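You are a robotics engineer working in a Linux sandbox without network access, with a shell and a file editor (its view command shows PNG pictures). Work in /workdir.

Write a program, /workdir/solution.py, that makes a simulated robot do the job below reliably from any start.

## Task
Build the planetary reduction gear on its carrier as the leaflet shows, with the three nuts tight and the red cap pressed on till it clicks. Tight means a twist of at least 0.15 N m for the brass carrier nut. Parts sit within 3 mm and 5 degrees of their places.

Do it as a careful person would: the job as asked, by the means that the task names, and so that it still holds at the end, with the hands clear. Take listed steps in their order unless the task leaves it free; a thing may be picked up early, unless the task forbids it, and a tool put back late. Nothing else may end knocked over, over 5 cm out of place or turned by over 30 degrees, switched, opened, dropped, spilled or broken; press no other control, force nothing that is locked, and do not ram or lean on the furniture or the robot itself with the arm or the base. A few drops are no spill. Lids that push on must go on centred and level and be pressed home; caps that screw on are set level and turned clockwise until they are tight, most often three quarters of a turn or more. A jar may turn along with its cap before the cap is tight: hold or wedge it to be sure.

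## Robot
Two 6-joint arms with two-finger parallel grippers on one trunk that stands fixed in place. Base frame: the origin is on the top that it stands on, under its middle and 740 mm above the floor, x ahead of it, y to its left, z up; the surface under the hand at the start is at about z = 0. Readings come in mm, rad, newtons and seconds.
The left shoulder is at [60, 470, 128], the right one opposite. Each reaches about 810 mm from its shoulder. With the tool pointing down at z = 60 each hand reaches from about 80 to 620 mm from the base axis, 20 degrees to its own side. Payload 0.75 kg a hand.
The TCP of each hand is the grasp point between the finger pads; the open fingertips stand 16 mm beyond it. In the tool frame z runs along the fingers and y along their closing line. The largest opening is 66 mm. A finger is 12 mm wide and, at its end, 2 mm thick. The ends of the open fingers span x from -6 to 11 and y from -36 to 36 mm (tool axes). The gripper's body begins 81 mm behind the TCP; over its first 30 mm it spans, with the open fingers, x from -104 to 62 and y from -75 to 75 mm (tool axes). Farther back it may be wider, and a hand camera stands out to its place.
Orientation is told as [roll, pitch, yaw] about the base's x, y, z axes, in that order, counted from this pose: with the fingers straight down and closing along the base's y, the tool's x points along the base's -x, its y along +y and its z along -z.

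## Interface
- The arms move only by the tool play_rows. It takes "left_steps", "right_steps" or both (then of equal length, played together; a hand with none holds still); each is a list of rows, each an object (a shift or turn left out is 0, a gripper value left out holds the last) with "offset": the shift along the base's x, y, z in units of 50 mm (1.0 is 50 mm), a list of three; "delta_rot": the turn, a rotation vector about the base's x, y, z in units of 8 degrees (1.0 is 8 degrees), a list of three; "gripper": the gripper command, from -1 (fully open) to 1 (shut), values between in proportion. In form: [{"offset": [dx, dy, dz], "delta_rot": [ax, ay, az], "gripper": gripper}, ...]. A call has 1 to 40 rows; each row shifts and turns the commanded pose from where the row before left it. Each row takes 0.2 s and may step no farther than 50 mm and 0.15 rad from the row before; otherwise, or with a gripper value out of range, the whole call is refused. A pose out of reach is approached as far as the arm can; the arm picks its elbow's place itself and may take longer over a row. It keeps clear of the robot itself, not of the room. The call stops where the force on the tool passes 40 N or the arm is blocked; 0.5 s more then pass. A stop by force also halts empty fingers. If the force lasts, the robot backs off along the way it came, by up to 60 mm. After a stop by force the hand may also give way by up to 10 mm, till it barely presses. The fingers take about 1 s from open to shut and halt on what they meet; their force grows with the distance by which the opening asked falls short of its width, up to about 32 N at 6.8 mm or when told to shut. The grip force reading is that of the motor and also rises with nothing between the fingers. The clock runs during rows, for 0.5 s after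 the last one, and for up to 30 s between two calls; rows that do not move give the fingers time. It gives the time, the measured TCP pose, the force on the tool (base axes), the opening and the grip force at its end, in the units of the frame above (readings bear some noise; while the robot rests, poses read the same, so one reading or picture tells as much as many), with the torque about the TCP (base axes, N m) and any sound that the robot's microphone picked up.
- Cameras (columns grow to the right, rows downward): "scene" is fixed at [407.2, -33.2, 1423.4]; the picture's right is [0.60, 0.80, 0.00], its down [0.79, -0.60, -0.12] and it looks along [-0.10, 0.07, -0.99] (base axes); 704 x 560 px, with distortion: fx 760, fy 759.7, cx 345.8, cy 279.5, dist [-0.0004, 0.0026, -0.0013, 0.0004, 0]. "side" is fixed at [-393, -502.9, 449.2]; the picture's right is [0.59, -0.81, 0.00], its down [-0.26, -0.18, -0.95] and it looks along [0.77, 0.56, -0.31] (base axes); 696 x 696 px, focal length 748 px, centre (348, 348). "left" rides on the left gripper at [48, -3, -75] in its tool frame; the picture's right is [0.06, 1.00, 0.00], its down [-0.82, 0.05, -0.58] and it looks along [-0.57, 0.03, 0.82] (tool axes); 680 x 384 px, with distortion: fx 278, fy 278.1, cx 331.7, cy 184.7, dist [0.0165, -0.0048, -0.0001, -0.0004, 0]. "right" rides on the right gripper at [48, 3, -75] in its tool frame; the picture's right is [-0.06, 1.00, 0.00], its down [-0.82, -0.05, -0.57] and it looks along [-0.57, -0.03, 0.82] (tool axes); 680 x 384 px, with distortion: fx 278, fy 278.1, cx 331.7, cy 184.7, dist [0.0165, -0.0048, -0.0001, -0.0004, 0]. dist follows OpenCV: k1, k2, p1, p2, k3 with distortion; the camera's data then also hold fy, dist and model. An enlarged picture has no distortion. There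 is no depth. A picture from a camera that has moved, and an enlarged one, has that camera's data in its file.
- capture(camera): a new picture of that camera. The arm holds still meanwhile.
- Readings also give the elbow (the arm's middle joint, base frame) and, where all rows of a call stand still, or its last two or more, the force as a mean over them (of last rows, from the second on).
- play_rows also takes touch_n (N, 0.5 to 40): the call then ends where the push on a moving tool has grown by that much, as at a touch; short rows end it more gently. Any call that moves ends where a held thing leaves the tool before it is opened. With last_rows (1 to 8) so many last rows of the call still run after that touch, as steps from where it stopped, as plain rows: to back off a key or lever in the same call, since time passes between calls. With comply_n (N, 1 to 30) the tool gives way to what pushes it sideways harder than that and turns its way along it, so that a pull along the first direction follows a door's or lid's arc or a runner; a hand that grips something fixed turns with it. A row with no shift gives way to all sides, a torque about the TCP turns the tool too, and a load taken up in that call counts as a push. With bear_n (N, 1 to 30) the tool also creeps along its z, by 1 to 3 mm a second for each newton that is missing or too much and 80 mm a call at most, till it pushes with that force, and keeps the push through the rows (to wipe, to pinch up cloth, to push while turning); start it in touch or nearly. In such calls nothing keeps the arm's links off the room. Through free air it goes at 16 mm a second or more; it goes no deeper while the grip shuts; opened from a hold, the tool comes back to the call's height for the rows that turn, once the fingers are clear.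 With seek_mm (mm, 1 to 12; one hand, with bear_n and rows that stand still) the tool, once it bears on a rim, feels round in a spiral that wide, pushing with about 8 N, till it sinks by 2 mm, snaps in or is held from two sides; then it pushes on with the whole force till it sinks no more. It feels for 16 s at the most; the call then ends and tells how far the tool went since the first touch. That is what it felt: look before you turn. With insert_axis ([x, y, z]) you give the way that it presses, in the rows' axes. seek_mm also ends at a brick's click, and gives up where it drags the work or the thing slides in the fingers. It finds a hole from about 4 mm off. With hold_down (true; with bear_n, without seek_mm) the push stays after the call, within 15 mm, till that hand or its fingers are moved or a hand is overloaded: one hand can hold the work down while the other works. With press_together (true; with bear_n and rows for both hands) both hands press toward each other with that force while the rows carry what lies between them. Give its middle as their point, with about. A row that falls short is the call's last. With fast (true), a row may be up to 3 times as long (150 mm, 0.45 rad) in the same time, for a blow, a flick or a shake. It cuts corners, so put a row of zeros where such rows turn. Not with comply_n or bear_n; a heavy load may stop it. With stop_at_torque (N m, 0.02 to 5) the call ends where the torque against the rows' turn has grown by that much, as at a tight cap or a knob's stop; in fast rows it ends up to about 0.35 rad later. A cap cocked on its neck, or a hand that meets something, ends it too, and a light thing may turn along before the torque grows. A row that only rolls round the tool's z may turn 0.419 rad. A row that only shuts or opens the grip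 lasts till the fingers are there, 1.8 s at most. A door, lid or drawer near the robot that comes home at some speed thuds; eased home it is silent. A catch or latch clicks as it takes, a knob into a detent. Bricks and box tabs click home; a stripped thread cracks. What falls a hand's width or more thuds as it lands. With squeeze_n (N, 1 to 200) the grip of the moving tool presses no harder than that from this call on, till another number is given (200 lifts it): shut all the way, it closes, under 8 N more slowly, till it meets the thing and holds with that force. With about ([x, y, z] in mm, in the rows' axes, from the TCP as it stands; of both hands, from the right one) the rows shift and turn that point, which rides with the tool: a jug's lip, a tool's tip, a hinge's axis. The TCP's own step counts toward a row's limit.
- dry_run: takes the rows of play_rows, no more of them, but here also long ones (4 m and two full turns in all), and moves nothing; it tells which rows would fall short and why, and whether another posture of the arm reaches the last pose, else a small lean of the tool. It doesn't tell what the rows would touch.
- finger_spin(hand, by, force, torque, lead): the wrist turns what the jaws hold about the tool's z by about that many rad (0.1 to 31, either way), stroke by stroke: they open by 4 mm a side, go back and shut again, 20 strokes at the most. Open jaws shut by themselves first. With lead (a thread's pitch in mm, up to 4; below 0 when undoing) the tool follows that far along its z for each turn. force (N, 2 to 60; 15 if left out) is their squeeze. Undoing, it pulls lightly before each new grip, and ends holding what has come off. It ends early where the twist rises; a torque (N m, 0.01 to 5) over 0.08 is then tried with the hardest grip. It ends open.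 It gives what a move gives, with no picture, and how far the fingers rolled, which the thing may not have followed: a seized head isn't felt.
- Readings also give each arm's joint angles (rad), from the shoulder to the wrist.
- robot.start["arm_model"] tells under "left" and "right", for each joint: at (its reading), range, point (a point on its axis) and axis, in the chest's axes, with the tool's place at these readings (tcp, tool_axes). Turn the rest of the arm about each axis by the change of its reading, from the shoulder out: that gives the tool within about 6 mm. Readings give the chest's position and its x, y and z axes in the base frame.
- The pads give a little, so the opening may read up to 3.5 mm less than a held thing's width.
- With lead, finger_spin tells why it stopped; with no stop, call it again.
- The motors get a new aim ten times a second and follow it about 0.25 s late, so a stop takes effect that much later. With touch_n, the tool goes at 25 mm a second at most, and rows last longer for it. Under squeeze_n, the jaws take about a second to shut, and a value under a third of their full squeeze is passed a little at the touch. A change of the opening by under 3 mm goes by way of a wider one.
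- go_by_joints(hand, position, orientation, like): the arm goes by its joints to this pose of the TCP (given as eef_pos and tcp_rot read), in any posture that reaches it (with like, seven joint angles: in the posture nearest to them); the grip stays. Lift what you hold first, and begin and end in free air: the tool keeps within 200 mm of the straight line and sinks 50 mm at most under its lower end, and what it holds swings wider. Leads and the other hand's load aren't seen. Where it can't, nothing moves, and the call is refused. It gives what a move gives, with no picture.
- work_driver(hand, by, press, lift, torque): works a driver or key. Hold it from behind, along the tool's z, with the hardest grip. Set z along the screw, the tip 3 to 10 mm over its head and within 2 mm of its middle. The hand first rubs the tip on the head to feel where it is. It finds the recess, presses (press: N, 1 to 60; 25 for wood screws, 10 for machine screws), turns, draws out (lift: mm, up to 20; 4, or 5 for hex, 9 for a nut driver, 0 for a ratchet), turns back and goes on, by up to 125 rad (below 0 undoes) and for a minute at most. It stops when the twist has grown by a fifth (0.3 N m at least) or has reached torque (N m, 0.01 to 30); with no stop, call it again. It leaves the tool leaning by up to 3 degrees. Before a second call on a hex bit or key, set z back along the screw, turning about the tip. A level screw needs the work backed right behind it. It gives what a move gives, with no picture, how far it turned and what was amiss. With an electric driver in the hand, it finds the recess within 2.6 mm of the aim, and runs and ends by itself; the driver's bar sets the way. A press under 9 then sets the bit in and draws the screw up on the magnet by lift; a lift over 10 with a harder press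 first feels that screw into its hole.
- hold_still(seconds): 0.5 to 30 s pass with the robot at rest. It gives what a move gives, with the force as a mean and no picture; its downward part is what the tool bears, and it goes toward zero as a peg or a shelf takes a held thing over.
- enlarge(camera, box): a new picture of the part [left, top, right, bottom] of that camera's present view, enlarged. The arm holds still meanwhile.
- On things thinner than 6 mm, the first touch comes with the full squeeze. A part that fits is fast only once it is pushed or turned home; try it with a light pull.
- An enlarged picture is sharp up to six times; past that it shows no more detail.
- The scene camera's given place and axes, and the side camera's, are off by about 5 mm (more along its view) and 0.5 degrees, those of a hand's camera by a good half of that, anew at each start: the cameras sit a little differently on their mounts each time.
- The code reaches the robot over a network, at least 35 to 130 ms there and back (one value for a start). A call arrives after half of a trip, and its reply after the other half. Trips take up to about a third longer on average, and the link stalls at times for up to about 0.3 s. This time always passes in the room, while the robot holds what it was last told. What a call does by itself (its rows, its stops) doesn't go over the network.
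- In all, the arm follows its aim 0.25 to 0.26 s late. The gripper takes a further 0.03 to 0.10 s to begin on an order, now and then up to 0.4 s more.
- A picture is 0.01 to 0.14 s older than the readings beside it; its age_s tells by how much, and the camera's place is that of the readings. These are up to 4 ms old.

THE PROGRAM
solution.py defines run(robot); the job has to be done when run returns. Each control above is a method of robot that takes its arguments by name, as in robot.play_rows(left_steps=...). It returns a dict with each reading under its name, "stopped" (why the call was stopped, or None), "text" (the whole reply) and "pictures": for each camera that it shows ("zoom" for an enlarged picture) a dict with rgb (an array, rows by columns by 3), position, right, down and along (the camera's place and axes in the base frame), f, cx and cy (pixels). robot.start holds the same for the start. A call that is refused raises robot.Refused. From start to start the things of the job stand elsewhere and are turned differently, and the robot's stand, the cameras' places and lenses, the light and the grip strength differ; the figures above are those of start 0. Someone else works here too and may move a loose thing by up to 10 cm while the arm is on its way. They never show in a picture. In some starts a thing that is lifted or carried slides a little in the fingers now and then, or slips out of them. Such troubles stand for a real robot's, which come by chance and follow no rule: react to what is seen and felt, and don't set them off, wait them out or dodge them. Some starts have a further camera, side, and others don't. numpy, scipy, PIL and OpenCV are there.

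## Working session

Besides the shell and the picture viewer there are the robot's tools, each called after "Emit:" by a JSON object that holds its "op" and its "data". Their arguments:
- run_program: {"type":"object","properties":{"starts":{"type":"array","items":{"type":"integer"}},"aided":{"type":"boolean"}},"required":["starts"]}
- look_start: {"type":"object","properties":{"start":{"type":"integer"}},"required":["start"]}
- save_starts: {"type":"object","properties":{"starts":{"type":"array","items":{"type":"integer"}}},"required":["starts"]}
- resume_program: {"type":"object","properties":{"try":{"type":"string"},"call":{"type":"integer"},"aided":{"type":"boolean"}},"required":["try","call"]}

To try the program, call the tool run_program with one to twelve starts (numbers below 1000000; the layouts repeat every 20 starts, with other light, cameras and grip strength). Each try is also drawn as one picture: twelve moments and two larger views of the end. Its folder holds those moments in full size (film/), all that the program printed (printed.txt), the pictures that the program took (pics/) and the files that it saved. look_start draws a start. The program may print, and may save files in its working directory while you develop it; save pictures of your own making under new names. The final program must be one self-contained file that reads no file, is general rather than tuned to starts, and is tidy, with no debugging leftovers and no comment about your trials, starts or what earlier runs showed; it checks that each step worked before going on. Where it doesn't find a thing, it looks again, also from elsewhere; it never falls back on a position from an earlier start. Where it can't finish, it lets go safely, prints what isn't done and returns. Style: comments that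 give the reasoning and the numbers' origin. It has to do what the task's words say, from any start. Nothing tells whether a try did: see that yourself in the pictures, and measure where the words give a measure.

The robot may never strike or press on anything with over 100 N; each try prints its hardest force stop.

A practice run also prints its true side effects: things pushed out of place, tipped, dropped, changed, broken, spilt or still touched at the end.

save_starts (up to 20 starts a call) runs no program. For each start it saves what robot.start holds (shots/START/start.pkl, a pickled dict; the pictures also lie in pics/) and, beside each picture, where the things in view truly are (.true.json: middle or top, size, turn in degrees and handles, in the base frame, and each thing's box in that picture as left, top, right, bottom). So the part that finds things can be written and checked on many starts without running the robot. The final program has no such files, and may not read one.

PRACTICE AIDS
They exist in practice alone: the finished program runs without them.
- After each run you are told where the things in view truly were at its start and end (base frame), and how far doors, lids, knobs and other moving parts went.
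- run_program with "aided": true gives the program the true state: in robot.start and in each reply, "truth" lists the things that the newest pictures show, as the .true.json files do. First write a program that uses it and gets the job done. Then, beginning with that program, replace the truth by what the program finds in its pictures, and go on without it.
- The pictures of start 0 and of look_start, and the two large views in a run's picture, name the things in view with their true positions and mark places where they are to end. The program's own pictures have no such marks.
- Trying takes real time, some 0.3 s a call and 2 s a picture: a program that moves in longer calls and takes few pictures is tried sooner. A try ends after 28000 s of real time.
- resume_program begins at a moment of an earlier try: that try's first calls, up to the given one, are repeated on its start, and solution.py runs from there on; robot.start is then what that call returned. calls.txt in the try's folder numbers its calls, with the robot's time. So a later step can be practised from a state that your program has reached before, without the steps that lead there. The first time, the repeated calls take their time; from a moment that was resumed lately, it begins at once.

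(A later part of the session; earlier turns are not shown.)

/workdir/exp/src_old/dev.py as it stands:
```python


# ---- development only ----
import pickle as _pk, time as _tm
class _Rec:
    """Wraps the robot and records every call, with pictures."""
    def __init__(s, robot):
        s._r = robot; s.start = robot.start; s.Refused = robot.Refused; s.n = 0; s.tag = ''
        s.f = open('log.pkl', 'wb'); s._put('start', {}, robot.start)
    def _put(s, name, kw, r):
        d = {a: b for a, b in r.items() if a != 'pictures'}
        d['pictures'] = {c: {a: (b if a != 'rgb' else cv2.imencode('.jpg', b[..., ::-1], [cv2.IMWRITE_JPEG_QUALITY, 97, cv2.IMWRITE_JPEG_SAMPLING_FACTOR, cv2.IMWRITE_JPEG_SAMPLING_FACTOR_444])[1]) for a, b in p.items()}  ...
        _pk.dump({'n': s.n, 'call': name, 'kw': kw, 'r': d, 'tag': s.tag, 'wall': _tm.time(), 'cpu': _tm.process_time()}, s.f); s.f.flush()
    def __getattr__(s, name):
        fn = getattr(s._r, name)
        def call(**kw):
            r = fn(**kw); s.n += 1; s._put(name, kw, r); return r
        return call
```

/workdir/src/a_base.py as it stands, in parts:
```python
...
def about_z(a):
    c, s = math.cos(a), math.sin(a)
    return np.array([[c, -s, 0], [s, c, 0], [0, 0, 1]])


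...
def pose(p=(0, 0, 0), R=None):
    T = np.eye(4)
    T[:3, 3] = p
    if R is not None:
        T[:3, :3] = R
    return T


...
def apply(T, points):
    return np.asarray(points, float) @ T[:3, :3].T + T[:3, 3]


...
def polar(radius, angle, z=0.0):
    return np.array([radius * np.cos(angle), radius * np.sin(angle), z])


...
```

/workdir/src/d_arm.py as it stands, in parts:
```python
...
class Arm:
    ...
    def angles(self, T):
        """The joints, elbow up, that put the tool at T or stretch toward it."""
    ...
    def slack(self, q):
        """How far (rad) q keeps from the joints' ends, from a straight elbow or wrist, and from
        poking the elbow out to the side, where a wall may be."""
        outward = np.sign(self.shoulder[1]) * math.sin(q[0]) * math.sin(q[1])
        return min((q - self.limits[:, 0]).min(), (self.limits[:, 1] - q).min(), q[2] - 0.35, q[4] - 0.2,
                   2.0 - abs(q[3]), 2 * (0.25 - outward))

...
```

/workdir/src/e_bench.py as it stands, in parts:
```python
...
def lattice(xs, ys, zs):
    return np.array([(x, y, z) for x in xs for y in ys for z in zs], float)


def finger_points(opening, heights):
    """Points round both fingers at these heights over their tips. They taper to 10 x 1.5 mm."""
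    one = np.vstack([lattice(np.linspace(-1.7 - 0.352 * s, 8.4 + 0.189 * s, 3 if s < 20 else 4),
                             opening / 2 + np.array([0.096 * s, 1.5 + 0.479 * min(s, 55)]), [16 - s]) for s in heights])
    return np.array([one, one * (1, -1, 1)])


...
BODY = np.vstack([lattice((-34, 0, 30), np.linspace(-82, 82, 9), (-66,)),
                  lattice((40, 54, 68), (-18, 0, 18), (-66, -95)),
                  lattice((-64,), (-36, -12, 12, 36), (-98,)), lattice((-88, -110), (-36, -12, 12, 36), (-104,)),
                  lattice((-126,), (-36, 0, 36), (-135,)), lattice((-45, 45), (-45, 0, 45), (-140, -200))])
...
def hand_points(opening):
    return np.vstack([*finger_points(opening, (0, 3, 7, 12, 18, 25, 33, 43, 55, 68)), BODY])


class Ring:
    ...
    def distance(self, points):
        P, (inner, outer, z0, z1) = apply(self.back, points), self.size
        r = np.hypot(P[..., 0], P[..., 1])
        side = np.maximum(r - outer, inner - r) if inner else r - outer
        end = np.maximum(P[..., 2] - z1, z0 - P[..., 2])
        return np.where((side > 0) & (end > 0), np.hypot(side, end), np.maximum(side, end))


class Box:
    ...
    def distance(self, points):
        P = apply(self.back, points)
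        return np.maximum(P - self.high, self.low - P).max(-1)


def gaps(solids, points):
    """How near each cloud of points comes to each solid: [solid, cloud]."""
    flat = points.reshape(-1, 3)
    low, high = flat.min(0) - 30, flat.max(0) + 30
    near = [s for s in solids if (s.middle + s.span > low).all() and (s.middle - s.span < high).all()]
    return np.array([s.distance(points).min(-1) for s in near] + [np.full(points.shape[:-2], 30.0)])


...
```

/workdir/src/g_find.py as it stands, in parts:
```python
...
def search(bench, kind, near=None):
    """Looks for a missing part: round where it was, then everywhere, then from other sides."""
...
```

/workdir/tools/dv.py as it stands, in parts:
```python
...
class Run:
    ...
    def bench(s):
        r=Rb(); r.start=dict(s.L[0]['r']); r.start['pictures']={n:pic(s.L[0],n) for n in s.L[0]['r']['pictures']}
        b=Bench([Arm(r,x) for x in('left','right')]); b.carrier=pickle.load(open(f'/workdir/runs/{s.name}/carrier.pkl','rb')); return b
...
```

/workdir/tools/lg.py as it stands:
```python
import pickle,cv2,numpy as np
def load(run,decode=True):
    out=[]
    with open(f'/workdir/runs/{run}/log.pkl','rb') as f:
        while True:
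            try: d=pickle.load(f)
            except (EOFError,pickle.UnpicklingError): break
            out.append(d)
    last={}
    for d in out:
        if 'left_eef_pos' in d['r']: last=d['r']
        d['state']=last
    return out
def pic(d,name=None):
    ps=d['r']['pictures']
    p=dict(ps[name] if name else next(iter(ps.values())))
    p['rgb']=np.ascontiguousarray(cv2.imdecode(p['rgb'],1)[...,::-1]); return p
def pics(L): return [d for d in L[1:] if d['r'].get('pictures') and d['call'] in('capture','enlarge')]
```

```bash
cd /workdir; cat > /tmp/t9.py <<'EOF'
exec(open('/workdir/tools/dv.py').read())
import json,re
D=[json.loads(l) for l in open('/workdir/runs/014_start2/dry.jsonl')]
b=Run('012_start0').bench(); arm=b.arms[0]; sh=arm.shoulder*(1,1,0); print(arm.limits.T, arm.lengths, arm.shoulder)
rows=[]; why={}
for d in D:
    m=re.search(r'\(row (\d+): ([^;]*); short by ([\d.]+) mm',d['text'])
    A=np.array(d['A'])
    if not m: r=70; w='ok'
    else: k=int(m[1]); r=(300 if k==1 else 200-10*(k-2))+float(m[3]); w=m[2]
    why[w]=why.get(w,0)+1
    T=pose(sh+polar(r,d['head'],d['z']),A[:3,:3]); rows.append((w,r,T,d))
print(why)
pickle.dump(rows,open('/tmp/dry.pkl','wb'))
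base=pose(sh); rings=[Ring(base,0,106,0,8),Ring(base,0,70,0,150),Ring(base,0,95,150,430)]
for w,r,T,d in sorted(rows,key=lambda x:(x[3]['z'],x[1])):
    if 'body' in w and (r>150 or np.random.rand()<.15):
        q=arm.angles(T); W=T[:3,3]-arm.lengths[2]*T[:3,2]
        print(d['z'],round(r),'out %.2f side %.2f'%tuple((about_z(-d['head'])@T[:3,2])[:2]),'yaw %.1f'%d['yaw'],'wrist',round(np.hypot(*(W-sh)[:2])),round(W[2]),q,'slack %.2f'%arm.slack(q),gaps(rings,apply(T,hand_points(66)))[:-1].round())
EOF
python /tmp/t9.py
```

```text
[[-3.05 -1.62 -0.16 -3.05 -1.83 -3.05]
 [ 3.05  1.42  2.91  3.05  2.2   3.05]] [305.86 299.95 199.65] [ 60.2 469.9 128.2]
{"the arm would meet the robot's body": 286, 'ok': 80, "the arm can't take that pose from this posture": 3, 'joint 5 at its end (1 is at the shoulder)': 3, 'joint 6 at its end (1 is at the shoulder)': 32}
20 142 out -0.09 side 0.23 yaw 0.2 wrist 167 213 [-0.75 -0.13  2.51  0.25  0.93 -0.69] slack 0.33 [24.  9.  6.]
20 143 out -0.47 side 0.20 yaw -2.4 wrist 240 192 [-0.17  0.19  2.3   0.13  1.19  2.14] slack 0.56 [19. 36. 27.]
20 145 out -0.56 side -0.13 yaw 2.3 wrist 258 183 [-0.68  0.26  2.24 -0.07  1.25 -2.18] slack 0.67 [20. 46. 33.]
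20 151 out -0.57 side -0.00 yaw -1.1 wrist 265 184 [-0.1   0.28  2.21 -0.    1.26  1.11] slack 0.55 [20. 44. 35.]
20 151 out -0.69 side -0.11 yaw -1.4 wrist 290 163 [-0.11  0.4   2.14 -0.06  1.38  1.5 ] slack 0.59 [26. 44. 48.]
20 151 out 0.00 side 0.00 yaw 0.2 wrist 151 220 [ 0.03 -0.22  2.55  0.    0.81 -0.25] slack 0.36 [31. 11.  7.]
20 151 out 0.00 side 0.00 yaw 0.2 wrist 151 220 [ 0.12 -0.22  2.55  0.    0.81 -0.24] slack 0.36 [31. 11.  7.]
20 153 out -0.73 side -0.30 yaw -1.8 wrist 304 144 [-0.75  0.49  2.09 -0.15  1.45  2.07] slack 0.74 [24. 48. 54.]
20 153 out -0.72 side 0.04 yaw -1.5 wrist 296 159 [-1.01  0.43  2.11  0.02  1.4   1.41] slack 0.80 [27. 47. 52.]
20 154 out -0.57 side 0.45 yaw -1.8 wrist 283 157 [-1.28  0.4   2.17  0.25  1.36  1.32] slack 0.75 [26. 49. 49.]
20 154 out -0.33 side -0.72 yaw 2.2 wrist 263 141 [ 0.57  0.42  2.24 -0.45  1.34 -1.32] slack 0.06 [33. 39. 44.]
20 158 out -0.25 side 0.08 yaw -0.9 wrist 209 213 [-0.83  0.02  2.38  0.07  1.    0.73] slack 0.53 [19. 33. 37.]
20 159 out -0.47 side 0.40 yaw -1.5 wrist 265 177 [-0.78  0.3   2.22  0.25  1.26  1.09] slack 0.69 [21. 51. 38.]
20 159 out 0.00 side 0.00 yaw -2.5 wrist 159 220 [-0.34 -0.18  2.53  0.    0.8   2.48] slack 0.38 [27. -6. -5.]
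20 160 out -0.15 side -0.27 yaw -0.8 wrist 198 210 [-0.73 -0.    2.42 -0.27  0.97  1.29] slack 0.49 [23. 21. 31.]
20 161 out -0.32 side -0.36 yaw -1.5 wrist 236 195 [-0.38  0.16  2.31 -0.28  1.13  1.95] slack 0.60 [18. 38. 36.]
20 161 out -0.29 side -0.11 yaw 2.2 wrist 220 210 [-0.07  0.06  2.35 -0.09  1.04 -2.07] slack 0.51 [26. 29. 33.]
20 163 out -0.27 side -0.00 yaw -1.0 wrist 217 212 [-0.27  0.05  2.35 -0.    1.01  0.96] slack 0.53 [22. 32. 44.]
20 167 out -0.21 side -0.19 yaw -2.2 wrist 212 211 [-0.77  0.04  2.37 -0.18  0.99  2.47] slack 0.54 [28. 31. 16.]
20 167 out -0.23 side -0.59 yaw 2.2 wrist 243 174 [-0.3   0.25  2.3  -0.45  1.19 -1.43] slack 0.61 [38. 34. 45.]
20 168 out -0.13 side -0.47 yaw -1.4 wrist 215 194 [-0.05  0.11  2.38 -0.44  1.05  2.12] slack 0.51 [24. 29. 41.]
20 169 out -0.19 side 0.11 yaw 1.3 wrist 207 215 [ 0.12  0.01  2.38  0.11  0.95 -1.5 ] slack 0.50 [25. 28. 49.]
20 173 out -0.07 side 0.22 yaw 1.8 wrist 191 214 [-0.12 -0.04  2.43  0.26  0.88 -2.24] slack 0.48 [28. 20. 33.]
20 175 out 0.01 side -0.22 yaw -1.5 wrist 179 215 [-0.83 -0.09  2.47 -0.3   0.83  1.96] slack 0.37 [28. 23. 37.]
20 176 out -0.09 side -0.20 yaw -1.3 wrist 197 215 [ 0.47 -0.02  2.41 -0.24  0.89  1.66] slack 0.50 [31. 27. 50.]
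20 176 out 0.00 side 0.00 yaw 0.7 wrist 176 220 [ 0.23 -0.12  2.47  0.    0.78 -0.71] slack 0.44 [38. 38. 18.]
20 177 out 0.00 side 0.00 yaw -2.3 wrist 177 220 [-0.53 -0.11  2.47  0.    0.78  2.26] slack 0.39 [37. 25.  7.]
20 177 out 0.16 side 0.15 yaw -0.7 wrist 147 215 [-0.17 -0.21  2.57  0.3   0.67  0.24] slack 0.34 [35. 26. -5.]
20 178 out 0.00 side 0.00 yaw 2.2 wrist 178 220 [-0.82 -0.11  2.47  0.    0.78 -2.25] slack 0.34 [37. 26.  9.]
20 179 out 0.00 side 0.00 yaw 1.8 wrist 179 220 [ 0.01 -0.11  2.47  0.    0.78 -1.82] slack 0.45 [32. 22. 34.]
20 179 out 0.00 side 0.00 yaw 0.8 wrist 179 220 [-0.62 -0.11  2.47  0.    0.78 -0.79] slack 0.38 [39. 36. 20.]
20 179 out 0.07 side 0.22 yaw -1.8 wrist 171 214 [-0.29 -0.11  2.5   0.33  0.78  1.34] slack 0.41 [31. 20. 35.]
20 181 out 0.00 side 0.00 yaw -2.2 wrist 181 220 [-0.62 -0.1   2.46  0.    0.78  2.17] slack 0.38 [38. 26. 20.]
20 181 out 0.29 side -0.04 yaw -0.7 wrist 123 211 [-0.99 -0.31  2.65 -0.12  0.51  0.9 ] slack -0.00 [ 33.   9. -33.]
20 182 out 0.07 side 0.20 yaw 1.3 wrist 174 215 [-0.31 -0.11  2.49  0.31  0.77 -1.8 ] slack 0.42 [32. 24. 39.]
20 182 out -0.06 side -0.24 yaw -1.1 wrist 199 214 [-0.45 -0.01  2.41 -0.29  0.88  1.49] slack 0.49 [38. 30. 43.]
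20 185 out 0.00 side 0.00 yaw 1.9 wrist 185 220 [-0.5  -0.08  2.45  0.    0.78 -1.94] slack 0.42 [38. 26. 34.]
20 186 out 0.19 side 0.79 yaw -2.5 wrist 216 137 [-1.17  0.35  2.41  0.82  1.18  1.04] slack 0.50 [25. 26. 55.]
20 189 out 0.14 side -0.22 yaw 2.1 wrist 167 213 [-0.71 -0.12  2.51 -0.39  0.71 -1.5 ] slack 0.34 [39. 22. 24.]
20 192 out 0.20 side 0.47 yaw -2.3 wrist 179 191 [-1.13  0.01  2.51  0.73  0.87  1.16] slack 0.40 [45. 25. 36.]
20 195 out 0.24 side -0.53 yaw 2.3 wrist 181 182 [ 0.09  0.06  2.51 -0.81  0.9  -1.06] slack 0.40 [45. 26. 39.]
20 200 out 0.20 side 0.68 yaw -1.7 wrist 211 161 [-1.11  0.23  2.42  0.83  1.06  0.38] slack 0.49 [29. 39. 48.]
20 203 out 0.20 side 0.69 yaw 1.4 wrist 214 159 [-1.33  0.24  2.41  0.84  1.07 -2.71] slack 0.35 [34. 44. 53.]
20 206 out 0.27 side 0.32 yaw 1.5 wrist 164 201 [-1.46 -0.09  2.54  0.69  0.67 -2.42] slack 0.33 [41. 40. 16.]
20 208 out 0.21 side 0.18 yaw 1.5 wrist 169 212 [-0.57 -0.11  2.51  0.4   0.61 -2.04] slack 0.38 [49. 44. 28.]
20 214 out 0.46 side -0.19 yaw -0.0 wrist 128 193 [-0.24 -0.19  2.66 -0.92  0.41  1.12] slack 0.21 [ 41.  31. -14.]
20 222 out 0.60 side 0.24 yaw 0.6 wrist 112 172 [-0.32 -0.12  2.74  1.58  0.49 -2.49] slack 0.17 [ 34. -11.   9.]
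25 149 out -0.57 side 0.20 yaw -1.4 wrist 266 184 [-1.34  0.28  2.21  0.12  1.29  1.17] slack 0.70 [22. 41. 30.]
25 151 out 0.21 side 0.10 yaw -0.0 wrist 112 219 [ 0.1  -0.41  2.66  0.21  0.71 -0.31] slack 0.25 [ 39.  -5. -27.]
25 151 out -0.03 side 0.50 yaw 0.4 wrist 186 197 [-1.7   0.01  2.47  0.49  1.05 -1.28] slack 0.44 [34. 23. 14.]
25 155 out -0.25 side -0.54 yaw -1.7 wrist 232 185 [ 0.36  0.19  2.33 -0.4   1.19  2.41] slack 0.37 [13. 24. 36.]
25 157 out -0.32 side -0.03 yaw -1.1 wrist 221 214 [-0.09  0.05  2.34 -0.02  1.08  1.14] slack 0.51 [19. 26. 35.]
25 161 out 0.00 side 0.00 yaw 2.4 wrist 161 225 [-1.11 -0.19  2.51  0.    0.82 -2.41] slack 0.15 [ 29.   2. -10.]
25 161 out -0.47 side -0.22 yaw -1.5 wrist 258 196 [-0.51  0.22  2.23 -0.15  1.22  1.77] slack 0.68 [25. 51. 38.]
25 164 out 0.00 side 0.00 yaw -2.5 wrist 164 225 [-0.16 -0.18  2.5   0.    0.82  2.46] slack 0.41 [ 34.  -1. -10.]
25 165 out -0.29 side -0.14 yaw -1.4 wrist 225 214 [-0.63  0.07  2.32 -0.11  1.07  1.57] slack 0.58 [24. 34. 39.]
25 166 out -0.29 side -0.14 yaw -1.3 wrist 225 214 [-0.64  0.06  2.33 -0.12  1.06  1.49] slack 0.58 [25. 33. 39.]
25 168 out -0.26 side -0.16 yaw 1.2 wrist 222 215 [-0.4   0.06  2.33 -0.14  1.05 -0.95] slack 0.54 [26. 32. 41.]
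25 170 out -0.07 side -0.29 yaw 2.4 wrist 193 216 [-0.17 -0.04  2.43 -0.32  0.94 -1.9 ] slack 0.48 [42. 27. 18.]
25 171 out -0.14 side -0.80 yaw 1.9 wrist 255 142 [-0.4   0.4   2.27 -0.58  1.32 -0.8 ] slack 0.64 [36. 42. 41.]
25 174 out -0.02 side -0.46 yaw -1.6 wrist 200 202 [-0.46  0.03  2.42 -0.5   1.    2.39] slack 0.49 [29. 23. 39.]
25 174 out 0.00 side 0.00 yaw 1.8 wrist 174 225 [-0.19 -0.14  2.47  0.    0.81 -1.75] slack 0.44 [30. 19. 32.]
25 174 out 0.00 side 0.00 yaw 1.8 wrist 174 225 [-0.11 -0.14  2.47  0.    0.81 -1.75] slack 0.44 [30. 19. 32.]
25 175 out 0.02 side 0.23 yaw 2.3 wrist 178 219 [-1.   -0.11  2.47  0.31  0.85 -2.77] slack 0.29 [ 35.  11. -21.]
25 175 out 0.00 side 0.00 yaw 1.9 wrist 175 225 [-1.15 -0.14  2.47  0.    0.81 -1.92] slack 0.25 [32. 16. 26.]
25 175 out 0.00 side 0.00 yaw 2.1 wrist 175 225 [-0.05 -0.14  2.47  0.    0.81 -2.1 ] slack 0.44 [34. 18. 20.]
25 176 out 0.00 side 0.00 yaw 0.7 wrist 176 225 [ 0.27 -0.14  2.47  0.    0.81 -0.69] slack 0.44 [40. 40. 18.]
25 177 out 0.00 side 0.00 yaw -1.5 wrist 177 225 [-0.65 -0.13  2.46  0.    0.81  1.54] slack 0.34 [33. 25. 43.]
25 177 out 0.00 side 0.00 yaw -0.9 wrist 177 225 [-0.83 -0.13  2.46  0.    0.81  0.89] slack 0.30 [37. 29. 19.]
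25 177 out 0.00 side 0.00 yaw -0.8 wrist 177 225 [-0.27 -0.13  2.46  0.    0.81  0.79] slack 0.43 [39. 34. 18.]
25 177 out 0.00 side 0.00 yaw -1.9 wrist 177 225 [ 0.17 -0.13  2.46  0.    0.81  1.92] slack 0.45 [34. 18. 28.]
25 177 out 0.27 side -0.07 yaw 0.7 wrist 124 217 [-0.33 -0.33  2.63 -0.19  0.58 -0.42] slack 0.28 [ 35.  10. -29.]
25 179 out 0.12 side 0.17 yaw -1.2 wrist 158 220 [-0.27 -0.19  2.53  0.29  0.74  0.81] slack 0.38 [31. 15.  2.]
25 179 out 0.00 side 0.00 yaw -1.9 wrist 179 225 [ 0.25 -0.12  2.46  0.    0.81  1.89] slack 0.45 [35. 21. 30.]
25 181 out 0.00 side 0.00 yaw 1.4 wrist 181 225 [-0.21 -0.12  2.45  0.    0.81 -1.4 ] slack 0.45 [36. 26. 39.]
25 181 out 0.00 side 0.00 yaw 1.8 wrist 181 225 [-0.97 -0.12  2.45  0.    0.81 -1.84] slack 0.31 [37. 24. 35.]
25 181 out 0.00 side 0.00 yaw -2.0 wrist 181 225 [-0.77 -0.12  2.45  0.    0.81  2.03] slack 0.34 [38. 23. 28.]
25 183 out 0.06 side 0.48 yaw 0.9 wrist 196 200 [-0.69  0.03  2.44  0.58  0.96 -1.86] slack 0.47 [43. 25. 41.]
25 188 out 0.30 side -0.07 yaw -0.6 wrist 129 215 [-0.41 -0.3   2.62 -0.21  0.53  0.93] slack 0.27 [ 45.  16. -27.]
25 191 out 0.33 side 0.38 yaw 0.7 wrist 147 198 [-0.93 -0.14  2.6   0.8   0.76 -1.89] slack 0.28 [45. 26. -0.]
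25 194 out 0.20 side 0.18 yaw -1.3 wrist 157 217 [-0.68 -0.18  2.54  0.37  0.66  0.8 ] slack 0.27 [40. 25.  4.]
25 195 out 0.23 side 0.12 yaw 1.7 wrist 150 218 [ 0.12 -0.21  2.56  0.29  0.6  -2.06] slack 0.35 [42. 28.  6.]
25 206 out 0.26 side 0.10 yaw 1.9 wrist 155 217 [-0.35 -0.19  2.54  0.27  0.55 -2.26] slack 0.35 [47. 33.  3.]
25 206 out 0.30 side 0.11 yaw -1.6 wrist 147 214 [-0.88 -0.21  2.57  0.31  0.51  1.22] slack 0.18 [46. 38. 12.]
25 210 out 0.46 side 0.50 yaw 0.1 wrist 154 171 [-1.15  0.03  2.61  1.12  0.86 -1.7 ] slack 0.30 [35. 28. -4.]
25 211 out 0.61 side -0.22 yaw 0.6 wrist 99 177 [-0.55 -0.22  2.78 -1.48  0.48  1.24] slack 0.13 [ 32.  -3. -21.]
25 217 out 0.47 side 0.37 yaw -2.3 wrist 143 185 [-1.17 -0.09  2.63  1.12  0.67  0.84] slack 0.28 [34. 27.  1.]
25 228 out 0.61 side 0.46 yaw 0.7 wrist 142 154 [-0.96  0.1   2.66  1.44  0.86 -2.73] slack 0.25 [35. 28. 10.]
25 238 out 0.61 side 0.41 yaw 1.0 wrist 141 161 [-1.46  0.06  2.66  1.52  0.75 -3.  ] slack 0.06 [27. 37.  2.]
35 149 out 0.23 side 0.04 yaw 0.2 wrist 103 229 [-0.5  -0.49  2.66  0.09  0.75 -0.35] slack 0.05 [ 36. -11. -38.]
35 153 out 0.15 side -0.66 yaw 0.4 wrist 181 181 [ 0.07  0.06  2.51 -0.66  1.15  0.87] slack 0.40 [21. 10. 21.]
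35 157 out 0.00 side 0.00 yaw 0.6 wrist 157 235 [-0.43 -0.25  2.5   0.    0.88 -0.64] slack 0.30 [28. 25. -1.]
35 157 out -0.79 side 0.27 yaw 1.6 wrist 319 146 [-0.83  0.52  2.03  0.13  1.57 -1.87] slack 0.63 [45. 53. 68.]
35 157 out -0.35 side 0.21 yaw 2.2 wrist 230 217 [-0.84  0.07  2.3   0.16  1.17 -2.49] slack 0.56 [26. 36. 19.]
35 157 out 0.13 side -0.25 yaw 2.5 wrist 140 227 [-0.65 -0.29  2.57 -0.37  0.87 -1.93] slack 0.15 [ 38.  -4. -17.]
35 158 out -0.35 side -0.49 yaw 1.7 wrist 248 194 [-0.01  0.2   2.27 -0.33  1.27 -1.13] slack 0.50 [32. 41. 24.]
35 159 out -0.17 side -0.72 yaw 1.1 wrist 240 170 [ 0.25  0.26  2.32 -0.52  1.3  -0.09] slack 0.37 [21. 35. 41.]
35 160 out 0.00 side 0.00 yaw -0.8 wrist 160 235 [ 0.22 -0.24  2.5   0.    0.88  0.77] slack 0.41 [28. 20.  1.]
35 167 out -0.16 side 0.57 yaw -1.5 wrist 230 195 [-1.24  0.15  2.33  0.46  1.2   0.65] slack 0.58 [30. 29. 36.]
35 168 out -0.09 side 0.60 yaw 1.8 wrist 220 195 [-0.58  0.12  2.36  0.52  1.17 -2.7 ] slack 0.36 [29. 22. 25.]
35 169 out 0.00 side 0.00 yaw -1.7 wrist 169 235 [-0.03 -0.2   2.47  0.    0.87  1.74] slack 0.44 [31. 15. 28.]
35 169 out -0.10 side 0.21 yaw -1.5 wrist 193 229 [-0.46 -0.09  2.41  0.22  0.98  1.13] slack 0.42 [31. 22. 38.]
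35 169 out -0.10 side 0.28 yaw -0.9 wrist 197 225 [-0.79 -0.06  2.4   0.29  1.01  0.44] slack 0.41 [31. 33. 30.]
35 172 out 0.00 side 0.00 yaw 1.5 wrist 172 235 [-1.09 -0.19  2.46  0.    0.87 -1.47] slack 0.17 [33. 20. 34.]
35 173 out 0.02 side -0.26 yaw 0.9 wrist 176 228 [-0.07 -0.15  2.46 -0.33  0.91 -0.41] slack 0.45 [35. 27. 15.]
35 175 out -0.01 side -0.23 yaw -0.9 wrist 182 229 [-0.41 -0.13  2.44 -0.28  0.92  1.36] slack 0.40 [40. 22. 25.]
35 175 out 0.00 side 0.00 yaw 1.6 wrist 175 235 [ 0.09 -0.17  2.45  0.    0.86 -1.61] slack 0.46 [36. 23. 41.]
35 176 out 0.23 side 0.01 yaw -2.6 wrist 130 229 [ 0.06 -0.35  2.59  0.03  0.67  2.54] slack 0.32 [ 48. -18. -25.]
35 176 out 0.17 side 0.19 yaw 2.5 wrist 148 228 [-0.62 -0.26  2.54  0.33  0.77 -3.  ] slack 0.06 [ 44. -18. -13.]
35 177 out 0.00 side 0.00 yaw 0.9 wrist 177 235 [-0.7  -0.17  2.45  0.    0.86 -0.88] slack 0.29 [41. 29. 19.]
35 179 out 0.00 side 0.00 yaw -1.3 wrist 179 235 [-0.81 -0.16  2.44  0.    0.86  1.26] slack 0.27 [38. 22. 31.]
35 180 out 0.19 side 0.23 yaw 0.7 wrist 148 225 [-0.31 -0.25  2.55  0.41  0.77 -1.26] slack 0.35 [49. 25. -8.]
35 181 out 0.14 side -0.20 yaw 0.8 wrist 158 228 [-0.89 -0.22  2.51 -0.33  0.79 -0.28] slack 0.16 [43. 34.  4.]
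35 182 out 0.08 side 0.43 yaw -1.2 wrist 187 214 [-0.6  -0.06  2.45  0.54  0.97  0.32] slack 0.44 [39. 25. 22.]
35 186 out 0.14 side 0.41 yaw 1.4 wrist 177 215 [-1.04 -0.1   2.48  0.57  0.91 -2.28] slack 0.33 [41. 27. 28.]
35 189 out 0.44 side -0.04 yaw 0.1 wrist 101 214 [ 0.07 -0.44  2.7  -0.19  0.43  0.14] slack 0.21 [ 55.  16. -34.]
35 193 out 0.44 side 0.30 yaw -0.2 wrist 121 204 [-0.27 -0.28  2.66  0.85  0.68 -0.99] slack 0.25 [ 51.  21. -25.]
35 196 out 0.36 side 0.28 yaw -1.8 wrist 135 213 [-1.51 -0.26  2.61  0.7   0.67  0.89] slack -0.00 [40. 24. -4.]
35 197 out 0.42 side -0.50 yaw 2.3 wrist 151 186 [-0.23 -0.06  2.6  -0.98  0.91 -0.84] slack 0.31 [35. 21. 16.]
35 201 out 0.33 side 0.51 yaw 1.0 wrist 170 194 [-1.14 -0.03  2.53  0.87  0.92 -2.33] slack 0.38 [49. 28. 30.]
35 215 out 0.35 side -0.42 yaw 1.6 wrist 168 202 [-0.38 -0.08  2.53 -0.86  0.79 -0.41] slack 0.39 [46. 44. 13.]
35 216 out 0.72 side 0.35 yaw 0.4 wrist 101 155 [-1.05 -0.03  2.8   1.62  0.85 -2.61] slack 0.11 [ 23. -22. -13.]
35 216 out 0.43 side -0.18 yaw -1.7 wrist 134 211 [ 0.   -0.25  2.62 -0.69  0.48  2.5 ] slack 0.28 [ 48.  41. -11.]
35 218 out 0.50 side 0.28 yaw -1.9 wrist 130 198 [-0.41 -0.21  2.65  1.04  0.58  0.63] slack 0.26 [36. 35. -4.]
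35 221 out 0.44 side 0.22 yaw -1.9 wrist 140 209 [-0.73 -0.22  2.6   0.78  0.51  0.9 ] slack 0.21 [45. 45.  8.]
60 144 out -0.28 side 0.75 yaw -0.2 wrist 250 179 [-0.98  0.25  2.27  0.45  1.47 -0.68] slack 0.64 [27. 42. 20.]
60 151 out -0.23 side 0.15 yaw -0.6 wrist 198 252 [-0.58 -0.14  2.35  0.12  1.18  0.35] slack 0.35 [43. 31. 10.]
60 152 out -0.76 side -0.25 yaw -1.7 wrist 308 180 [ 0.32  0.39  2.06 -0.12  1.61  1.9 ] slack 0.26 [57. 48. 51.]
60 152 out -0.22 side -0.11 yaw 1.9 wrist 197 254 [-1.   -0.15  2.35 -0.09  1.17 -1.74] slack 0.25 [46. 11.  6.]
60 154 out -0.24 side -0.07 yaw 1.2 wrist 203 253 [ 0.06 -0.13  2.33 -0.06  1.18 -1.14] slack 0.52 [45. 15.  5.]
60 154 out -0.60 side 0.05 yaw 1.2 wrist 274 219 [-0.27  0.19  2.15  0.03  1.45 -1.3 ] slack 0.60 [60. 46. 29.]
60 156 out -0.22 side 0.22 yaw -1.1 wrist 204 250 [ 0.03 -0.11  2.34  0.18  1.19  0.76] slack 0.51 [43. 21. 11.]
60 156 out 0.48 side 0.37 yaw 0.2 wrist 94 218 [-1.48 -0.5   2.71  0.77  1.06 -1.49] slack -0.46 [ 63. -17. -57.]
60 156 out -0.42 side -0.29 yaw -1.4 wrist 246 232 [ 0.43  0.08  2.23 -0.19  1.34  1.74] slack 0.44 [53. 42. 17.]
60 157 out -0.25 side 0.01 yaw 1.8 wrist 207 253 [-0.97 -0.11  2.32  0.01  1.18 -1.83] slack 0.32 [47. 19.  4.]
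60 158 out -0.22 side -0.65 yaw 1.2 wrist 240 205 [ 0.25  0.14  2.28 -0.45  1.38 -0.36] slack 0.43 [41. 32. 27.]
60 158 out 0.00 side 0.00 yaw -1.0 wrist 158 260 [ 0.23 -0.32  2.45  0.    1.01  0.96] slack 0.46 [41.  7.  1.]
60 159 out 0.00 side 0.00 yaw 0.7 wrist 159 260 [-0.78 -0.32  2.45  0.    1.01 -0.72] slack 0.06 [44. 22.  1.]
60 159 out -0.19 side 0.24 yaw 1.1 wrist 203 250 [-0.05 -0.11  2.34  0.21  1.18 -1.4 ] slack 0.49 [49. 18.  7.]
60 160 out 0.00 side 0.00 yaw -2.2 wrist 160 260 [-0.62 -0.31  2.44  0.    1.01  2.21] slack 0.14 [45.  7. -2.]
60 160 out -0.28 side -0.31 yaw 1.5 wrist 225 241 [-0.2  -0.02  2.28 -0.23  1.26 -1.13] slack 0.49 [49. 30.  5.]
60 160 out -0.39 side 0.39 yaw -1.3 wrist 251 226 [-1.05  0.11  2.22  0.26  1.36  0.83] slack 0.69 [50. 40. 15.]
60 161 out -0.19 side -0.67 yaw -2.1 wrist 239 204 [ 0.75  0.14  2.29 -0.48  1.37  2.94] slack 0.11 [38. 34.  8.]
60 161 out 0.00 side 0.00 yaw -1.1 wrist 161 260 [-0.96 -0.31  2.44  0.    1.01  1.12] slack 0.00 [41.  5.  8.]
60 162 out 0.08 side 0.29 yaw -1.4 wrist 158 251 [-0.34 -0.3   2.47  0.35  1.03  0.85] slack 0.30 [40.  1.  2.]
60 162 out 0.00 side 0.00 yaw -1.9 wrist 162 260 [-0.31 -0.3   2.44  0.    1.01  1.89] slack 0.32 [43.  4. 14.]
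60 164 out 0.00 side 0.00 yaw -1.6 wrist 164 260 [-0.28 -0.3   2.43  0.    1.    1.63] slack 0.34 [43. 12. 24.]
60 164 out -0.00 side 0.48 yaw 1.2 wrist 190 235 [-0.74 -0.12  2.41  0.47  1.17 -2.02] slack 0.34 [46. 13.  6.]
60 166 out 0.03 side -0.41 yaw 0.8 wrist 180 242 [-0.53 -0.18  2.42 -0.43  1.11 -0.1 ] slack 0.32 [42. 33.  8.]
60 167 out 0.00 side 0.00 yaw 1.5 wrist 167 260 [-0.29 -0.28  2.42  0.    1.   -1.52] slack 0.34 [45. 15. 24.]
60 171 out 0.25 side 0.37 yaw -1.7 wrist 142 239 [-1.74 -0.33  2.54  0.56  0.99  0.87] slack -0.14 [47.  6. -8.]
60 172 out 0.07 side -0.28 yaw 1.4 wrist 168 251 [-0.4  -0.25  2.44 -0.34  1.02 -0.89] slack 0.30 [47. 12. 14.]
60 173 out 0.13 side -0.47 yaw -1.5 wrist 174 235 [-0.06 -0.18  2.45 -0.55  1.09  2.42] slack 0.46 [46. 13. 17.]
60 175 out 0.48 side -0.38 yaw 0.5 wrist 111 218 [ 0.89 -0.4   2.67 -0.83  0.97  0.79] slack 0.24 [ 50.  -0. -34.]
60 179 out 0.23 side -0.21 yaw 1.9 wrist 139 250 [-0.08 -0.38  2.52 -0.37  0.87 -1.37] slack 0.39 [54. 10.  8.]
60 180 out 0.36 side -0.49 yaw 0.7 wrist 146 218 [-0.38 -0.23  2.57 -0.78  1.05  0.56] slack 0.33 [49. 14.  6.]
60 182 out 0.53 side -0.24 yaw 0.5 wrist 90 223 [-0.29 -0.55  2.71 -0.76  0.76  0.52] slack 0.20 [ 55.   2. -47.]
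60 188 out 0.43 side -0.42 yaw -1.7 wrist 132 219 [ 0.3  -0.3   2.61 -0.83  0.95  2.88] slack 0.17 [ 49.  11. -26.]
60 205 out 0.50 side -0.63 yaw -1.2 wrist 165 178 [ 0.13  0.03  2.56 -1.05  1.14  2.87] slack 0.18 [47. 32. 11.]
60 206 out 0.65 side 0.43 yaw -1.0 wrist 114 184 [-1.82 -0.2   2.72  1.23  0.97 -0.82] slack 0.12 [ 28.   1. -25.]
90 107 out -0.57 side -0.37 yaw 1.6 wrist 233 236 [-0.6   0.03  2.26 -0.17  1.58 -1.18] slack 0.53 [ 54.  -0. -13.]
90 107 out -0.47 side 0.58 yaw -1.4 wrist 232 222 [-0.66  0.06  2.29  0.27  1.6   0.78] slack 0.58 [ 63.  -1. -18.]
90 111 out -0.39 side -0.67 yaw 1.3 wrist 231 216 [-0.1   0.08  2.3  -0.33  1.6  -0.57] slack 0.52 [ 71.   2. -17.]
90 122 out -0.15 side 0.14 yaw 0.2 wrist 155 285 [-0.55 -0.39  2.4   0.12  1.32 -0.38] slack 0.10 [ 64.  13. -27.]
90 132 out 0.00 side 0.00 yaw 0.5 wrist 132 290 [-0.19 -0.51  2.44  0.    1.21 -0.45] slack 0.32 [ 66.   6. -31.]
90 143 out 0.00 side 0.00 yaw 2.3 wrist 143 290 [-0.27 -0.46  2.41  0.    1.18 -2.34] slack 0.26 [ 67.   6. -27.]
90 153 out 0.00 side 0.00 yaw 1.4 wrist 153 290 [-0.35 -0.41  2.39  0.    1.16 -1.42] slack 0.22 [67.  6. -6.]
90 154 out 0.00 side 0.00 yaw 1.1 wrist 154 290 [ 0.26 -0.41  2.39  0.    1.16 -1.09] slack 0.52 [67.  6. -6.]
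90 155 out 0.00 side 0.00 yaw 1.2 wrist 155 290 [-0.77 -0.4   2.39  0.    1.16 -1.22] slack -0.05 [67.  6. -6.]
90 155 out 0.13 side 0.44 yaw -0.9 wrist 156 268 [-1.13 -0.35  2.44  0.48  1.25  0.13] slack -0.12 [60. 11. -9.]
90 157 out 0.31 side 0.66 yaw -0.6 wrist 162 227 [-1.49 -0.2   2.5   0.71  1.37 -0.68] slack 0.10 [ 58.   3. -15.]
90 157 out 0.24 side -0.58 yaw 1.4 wrist 159 246 [ 0.97 -0.28  2.48 -0.63  1.31 -0.32] slack 0.44 [ 62. -10. -10.]
90 159 out 0.40 side 0.19 yaw 1.3 wrist 88 269 [-0.87 -0.7   2.59  0.41  1.   -1.94] slack -0.49 [ 60. -14. -44.]
90 161 out 0.34 side 0.68 yaw -1.2 wrist 165 219 [-1.11 -0.16  2.51  0.75  1.38 -0.17] slack 0.22 [ 60.  -3. -12.]
90 162 out 0.32 side 0.73 yaw 1.7 wrist 176 210 [-1.99 -0.08  2.49  0.75  1.41 -3.05] slack 0.01 [ 61. -10. -39.]
90 164 out 0.45 side -0.38 yaw -1.6 wrist 106 251 [ 1.   -0.55  2.6  -0.7   1.16  2.68] slack 0.31 [ 61. -10. -52.]
90 173 out 0.65 side -0.16 yaw 0.8 wrist 54 239 [ 0.85 -0.86  2.73 -0.72  0.89  0.23] slack 0.18 [ 66.  -4. -73.]
90 184 out 0.68 side 0.17 yaw 0.8 wrist 59 232 [-1.18 -0.81  2.74  0.81  0.82 -1.9 ] slack -0.84 [ 73.  -4. -44.]
130 75 out 0.24 side 0.05 yaw 2.3 wrist 29 323 [-0.99 -1.06  2.48  0.14  1.52 -2.65] slack -0.96 [ 99. -26. -74.]
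130 85 out -0.09 side -0.45 yaw 0.5 wrist 136 308 [ 0.28 -0.52  2.38 -0.29  1.66  0.29] slack 0.53 [ 95.  -7. -58.]
130 90 out -0.09 side 0.56 yaw -0.7 wrist 156 294 [-0.79 -0.41  2.37  0.33  1.69 -0.13] slack -0.06 [ 96. -13. -58.]
130 155 out 0.75 side -0.15 yaw 1.1 wrist 29 258 [ 1.61 -1.08  2.7  -0.87  1.56  0.31] slack 0.21 [ 91. -19. -79.]
130 168 out 0.76 side -0.13 yaw 1.4 wrist 30 256 [ 0.9  -1.08  2.7  -0.86  1.25 -0.16] slack 0.21 [ 94.  -8. -76.]
```

```bash
cd /workdir; cat > /tmp/t10.py <<'EOF'
exec(open('/workdir/tools/dv.py').read())
from scipy.optimize import least_squares
rows=pickle.load(open('/tmp/dry.pkl','rb')); sh=np.array([60.2,469.9,0])
B=[(r,T,d) for w,r,T,d in rows if 'body' in w and d['z']<=90]
OK=[(r,pose(sh+polar(rr,d['head'],d['z']),T[:3,:3]),d) for w,r,T,d in rows if 'body' not in w and d['z']<=130 for rr in (r,r+20)]
Ts=np.array([T for _,T,_ in B]); To=np.array([T for _,T,_ in OK]); print(len(B),len(OK))
def gap(p,Ts,mode):
    R,H,x0,x1,y1,z0,z1=p[:7]
    pts=lattice(np.linspace(x0,x1,5),np.linspace(-y1,y1,9),np.linspace(z0,z1,7))
    if mode: pts=np.vstack([pts,lattice((-p[8],0,p[8]),(-p[7],0,p[7]),(p[9],(p[9]+z1)/2))])
    P=np.einsum('nij,kj->nki',Ts[:,:3,:3],pts)+Ts[:,None,:3,3]
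    return Ring(pose(sh),0,R,-50,H).distance(P).min(1)
for mode in (0,1):
  best=None
  for H in (40,80,110,140):
    for z1 in (-60,-30,0):
        p=np.array([90,H,-35,35,80,-110,z1]+[40,15,16]*mode,float)
        s=least_squares(lambda p: np.r_[gap(p,Ts,mode),np.minimum(gap(p,To,mode),0)],p,loss='soft_l1',f_scale=2,diff_step=None,max_nfev=40)
        if best is None or s.cost<best.cost: best=s
  g=gap(best.x,Ts,mode); print(best.x.round(1),best.cost,np.percentile(g,[0,5,25,50,75,95,100]).round(1),np.sort(gap(best.x,To,mode))[:5])
  for i in np.argsort(-np.abs(g))[:8]: r,T,d=B[i]; print('  ',d['z'],round(r),(about_z(-d['head'])@T[:3,2])[:2],round(d['yaw'],1),round(g[i]))
EOF
timeout 550 python /tmp/t10.py
```

```text
249 116
[ 133.4  104.9   -8.9    5.5   40.6 -114.2  -20.8] 2203.112248737186 [-17.7 -13.   -5.   -0.2   5.1  12.7  27.1] [ 0.8   9.81 12.56 14.69 14.74]
   20 214 [ 0.46 -0.19] -0.0 27
   20 203 [0.2  0.69] 1.4 21
   25 210 [0.46 0.5 ] 0.1 20
   20 200 [0.2  0.68] -1.7 18
   60 136 [ 0.29 -0.13] -0.4 -18
   35 193 [0.44 0.3 ] -0.2 17
   60 128 [0.14 0.39] 0.2 -17
   90 126 [0.17 0.58] -0.3 -17
[124.8  87.2 -18.7  19.3  53.5 -99.3 -51.4  36.8   5.4   1.7] 1110.437083066024 [-10.6  -7.3  -2.4   0.1   1.7   7.7  29. ] [-0.88  5.46 15.78 18.18 18.29]
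   20 214 [ 0.46 -0.19] -0.0 29
   25 210 [0.46 0.5 ] 0.1 23
   35 193 [0.44 0.3 ] -0.2 18
   20 203 [0.2  0.69] 1.4 16
   35 189 [ 0.44 -0.04] 0.1 15
   20 208 [0.21 0.18] 1.5 14
   35 215 [ 0.35 -0.42] 1.6 13
   20 200 [0.2  0.68] -1.7 12
```

```bash
cd /workdir; cat > /tmp/t10.py <<'EOF'
exec(open('/workdir/tools/dv.py').read())
from scipy.optimize import least_squares
rows=pickle.load(open('/tmp/dry.pkl','rb')); sh=np.array([60.2,469.9,0])
B=[(r,T,d) for w,r,T,d in rows if 'body' in w and d['z']<=90]
OK=[(r,pose(sh+polar(rr,d['head'],d['z']),T[:3,:3]),d) for w,r,T,d in rows if 'body' not in w and d['z']<=130 for rr in (r,r+20)]
Ts=np.array([T for _,T,_ in B]); To=np.array([T for _,T,_ in OK])
def place(pts,Ts): return np.einsum('nij,kj->nki',Ts[:,:3,:3],pts)+Ts[:,None,:3,3]-sh
def cyl(P,R,H):
    s=np.hypot(P[...,0],P[...,1])-R; e=P[...,2]-H
    return np.where((s>0)&(e>0),np.hypot(s,e),np.maximum(s,e))
def box(P,R,H):
    d=np.stack([np.abs(P[...,0])-R,np.abs(P[...,1])-R,P[...,2]-H],-1); return np.linalg.norm(np.maximum(d,0),axis=-1)+np.minimum(d.max(-1),0)
fing=np.vstack(finger_points(66,(0,3,7,12,18,25,33,43,55,68))); rail=lattice((-25,0,25),np.linspace(-70,70,9),(-70,-100)); rest=BODY[27:]
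PP={k:[place(p,T) for p in (fing,rail,rest)] for k,T in (('b',Ts),('o',To))}
def gap(p,k,f):
    R,H,R2,H2=p[:4]
    return np.min([np.minimum(f(P,R,H),cyl(P,R2,H2)).min(1)-m for P,m in zip(PP[k],p[4:])],0)
for f in (cyl,box):
  best=None
  for H in (10,30,60,90):
    for H2 in (70,100,140):
        p=np.array([106,H,65,H2,15,15,5.])
        s=least_squares(lambda p: np.r_[gap(p,'b',f),np.minimum(gap(p,'o',f),0)],p,loss='soft_l1',f_scale=2,max_nfev=60)
        if best is None or s.cost<best.cost: best=s
  g=gap(best.x,'b',f); print(f.__name__,best.x.round(1),best.cost,np.percentile(g,[0,5,25,50,75,95,100]).round(1),np.sort(gap(best.x,'o',f))[:5])
EOF
timeout 550 python /tmp/t10.py
```

```text
cyl [170.9 128.  123.7 152.5 -53.6 -52.5 -63.4] 871.7765703868683 [-9.3 -6.6 -2.2 -0.   2.   6.5 10.2] [-5.09 -3.07  3.53  5.72  8.56]
box [ 458.3  437.3  485.2  444.6 -368.9 -368.1 -376.2] 951.8392212915712 [-9.7 -6.  -2.2  0.1  2.4  7.8 13.4] [-3.81 -2.09  6.99 14.19 14.81]
```

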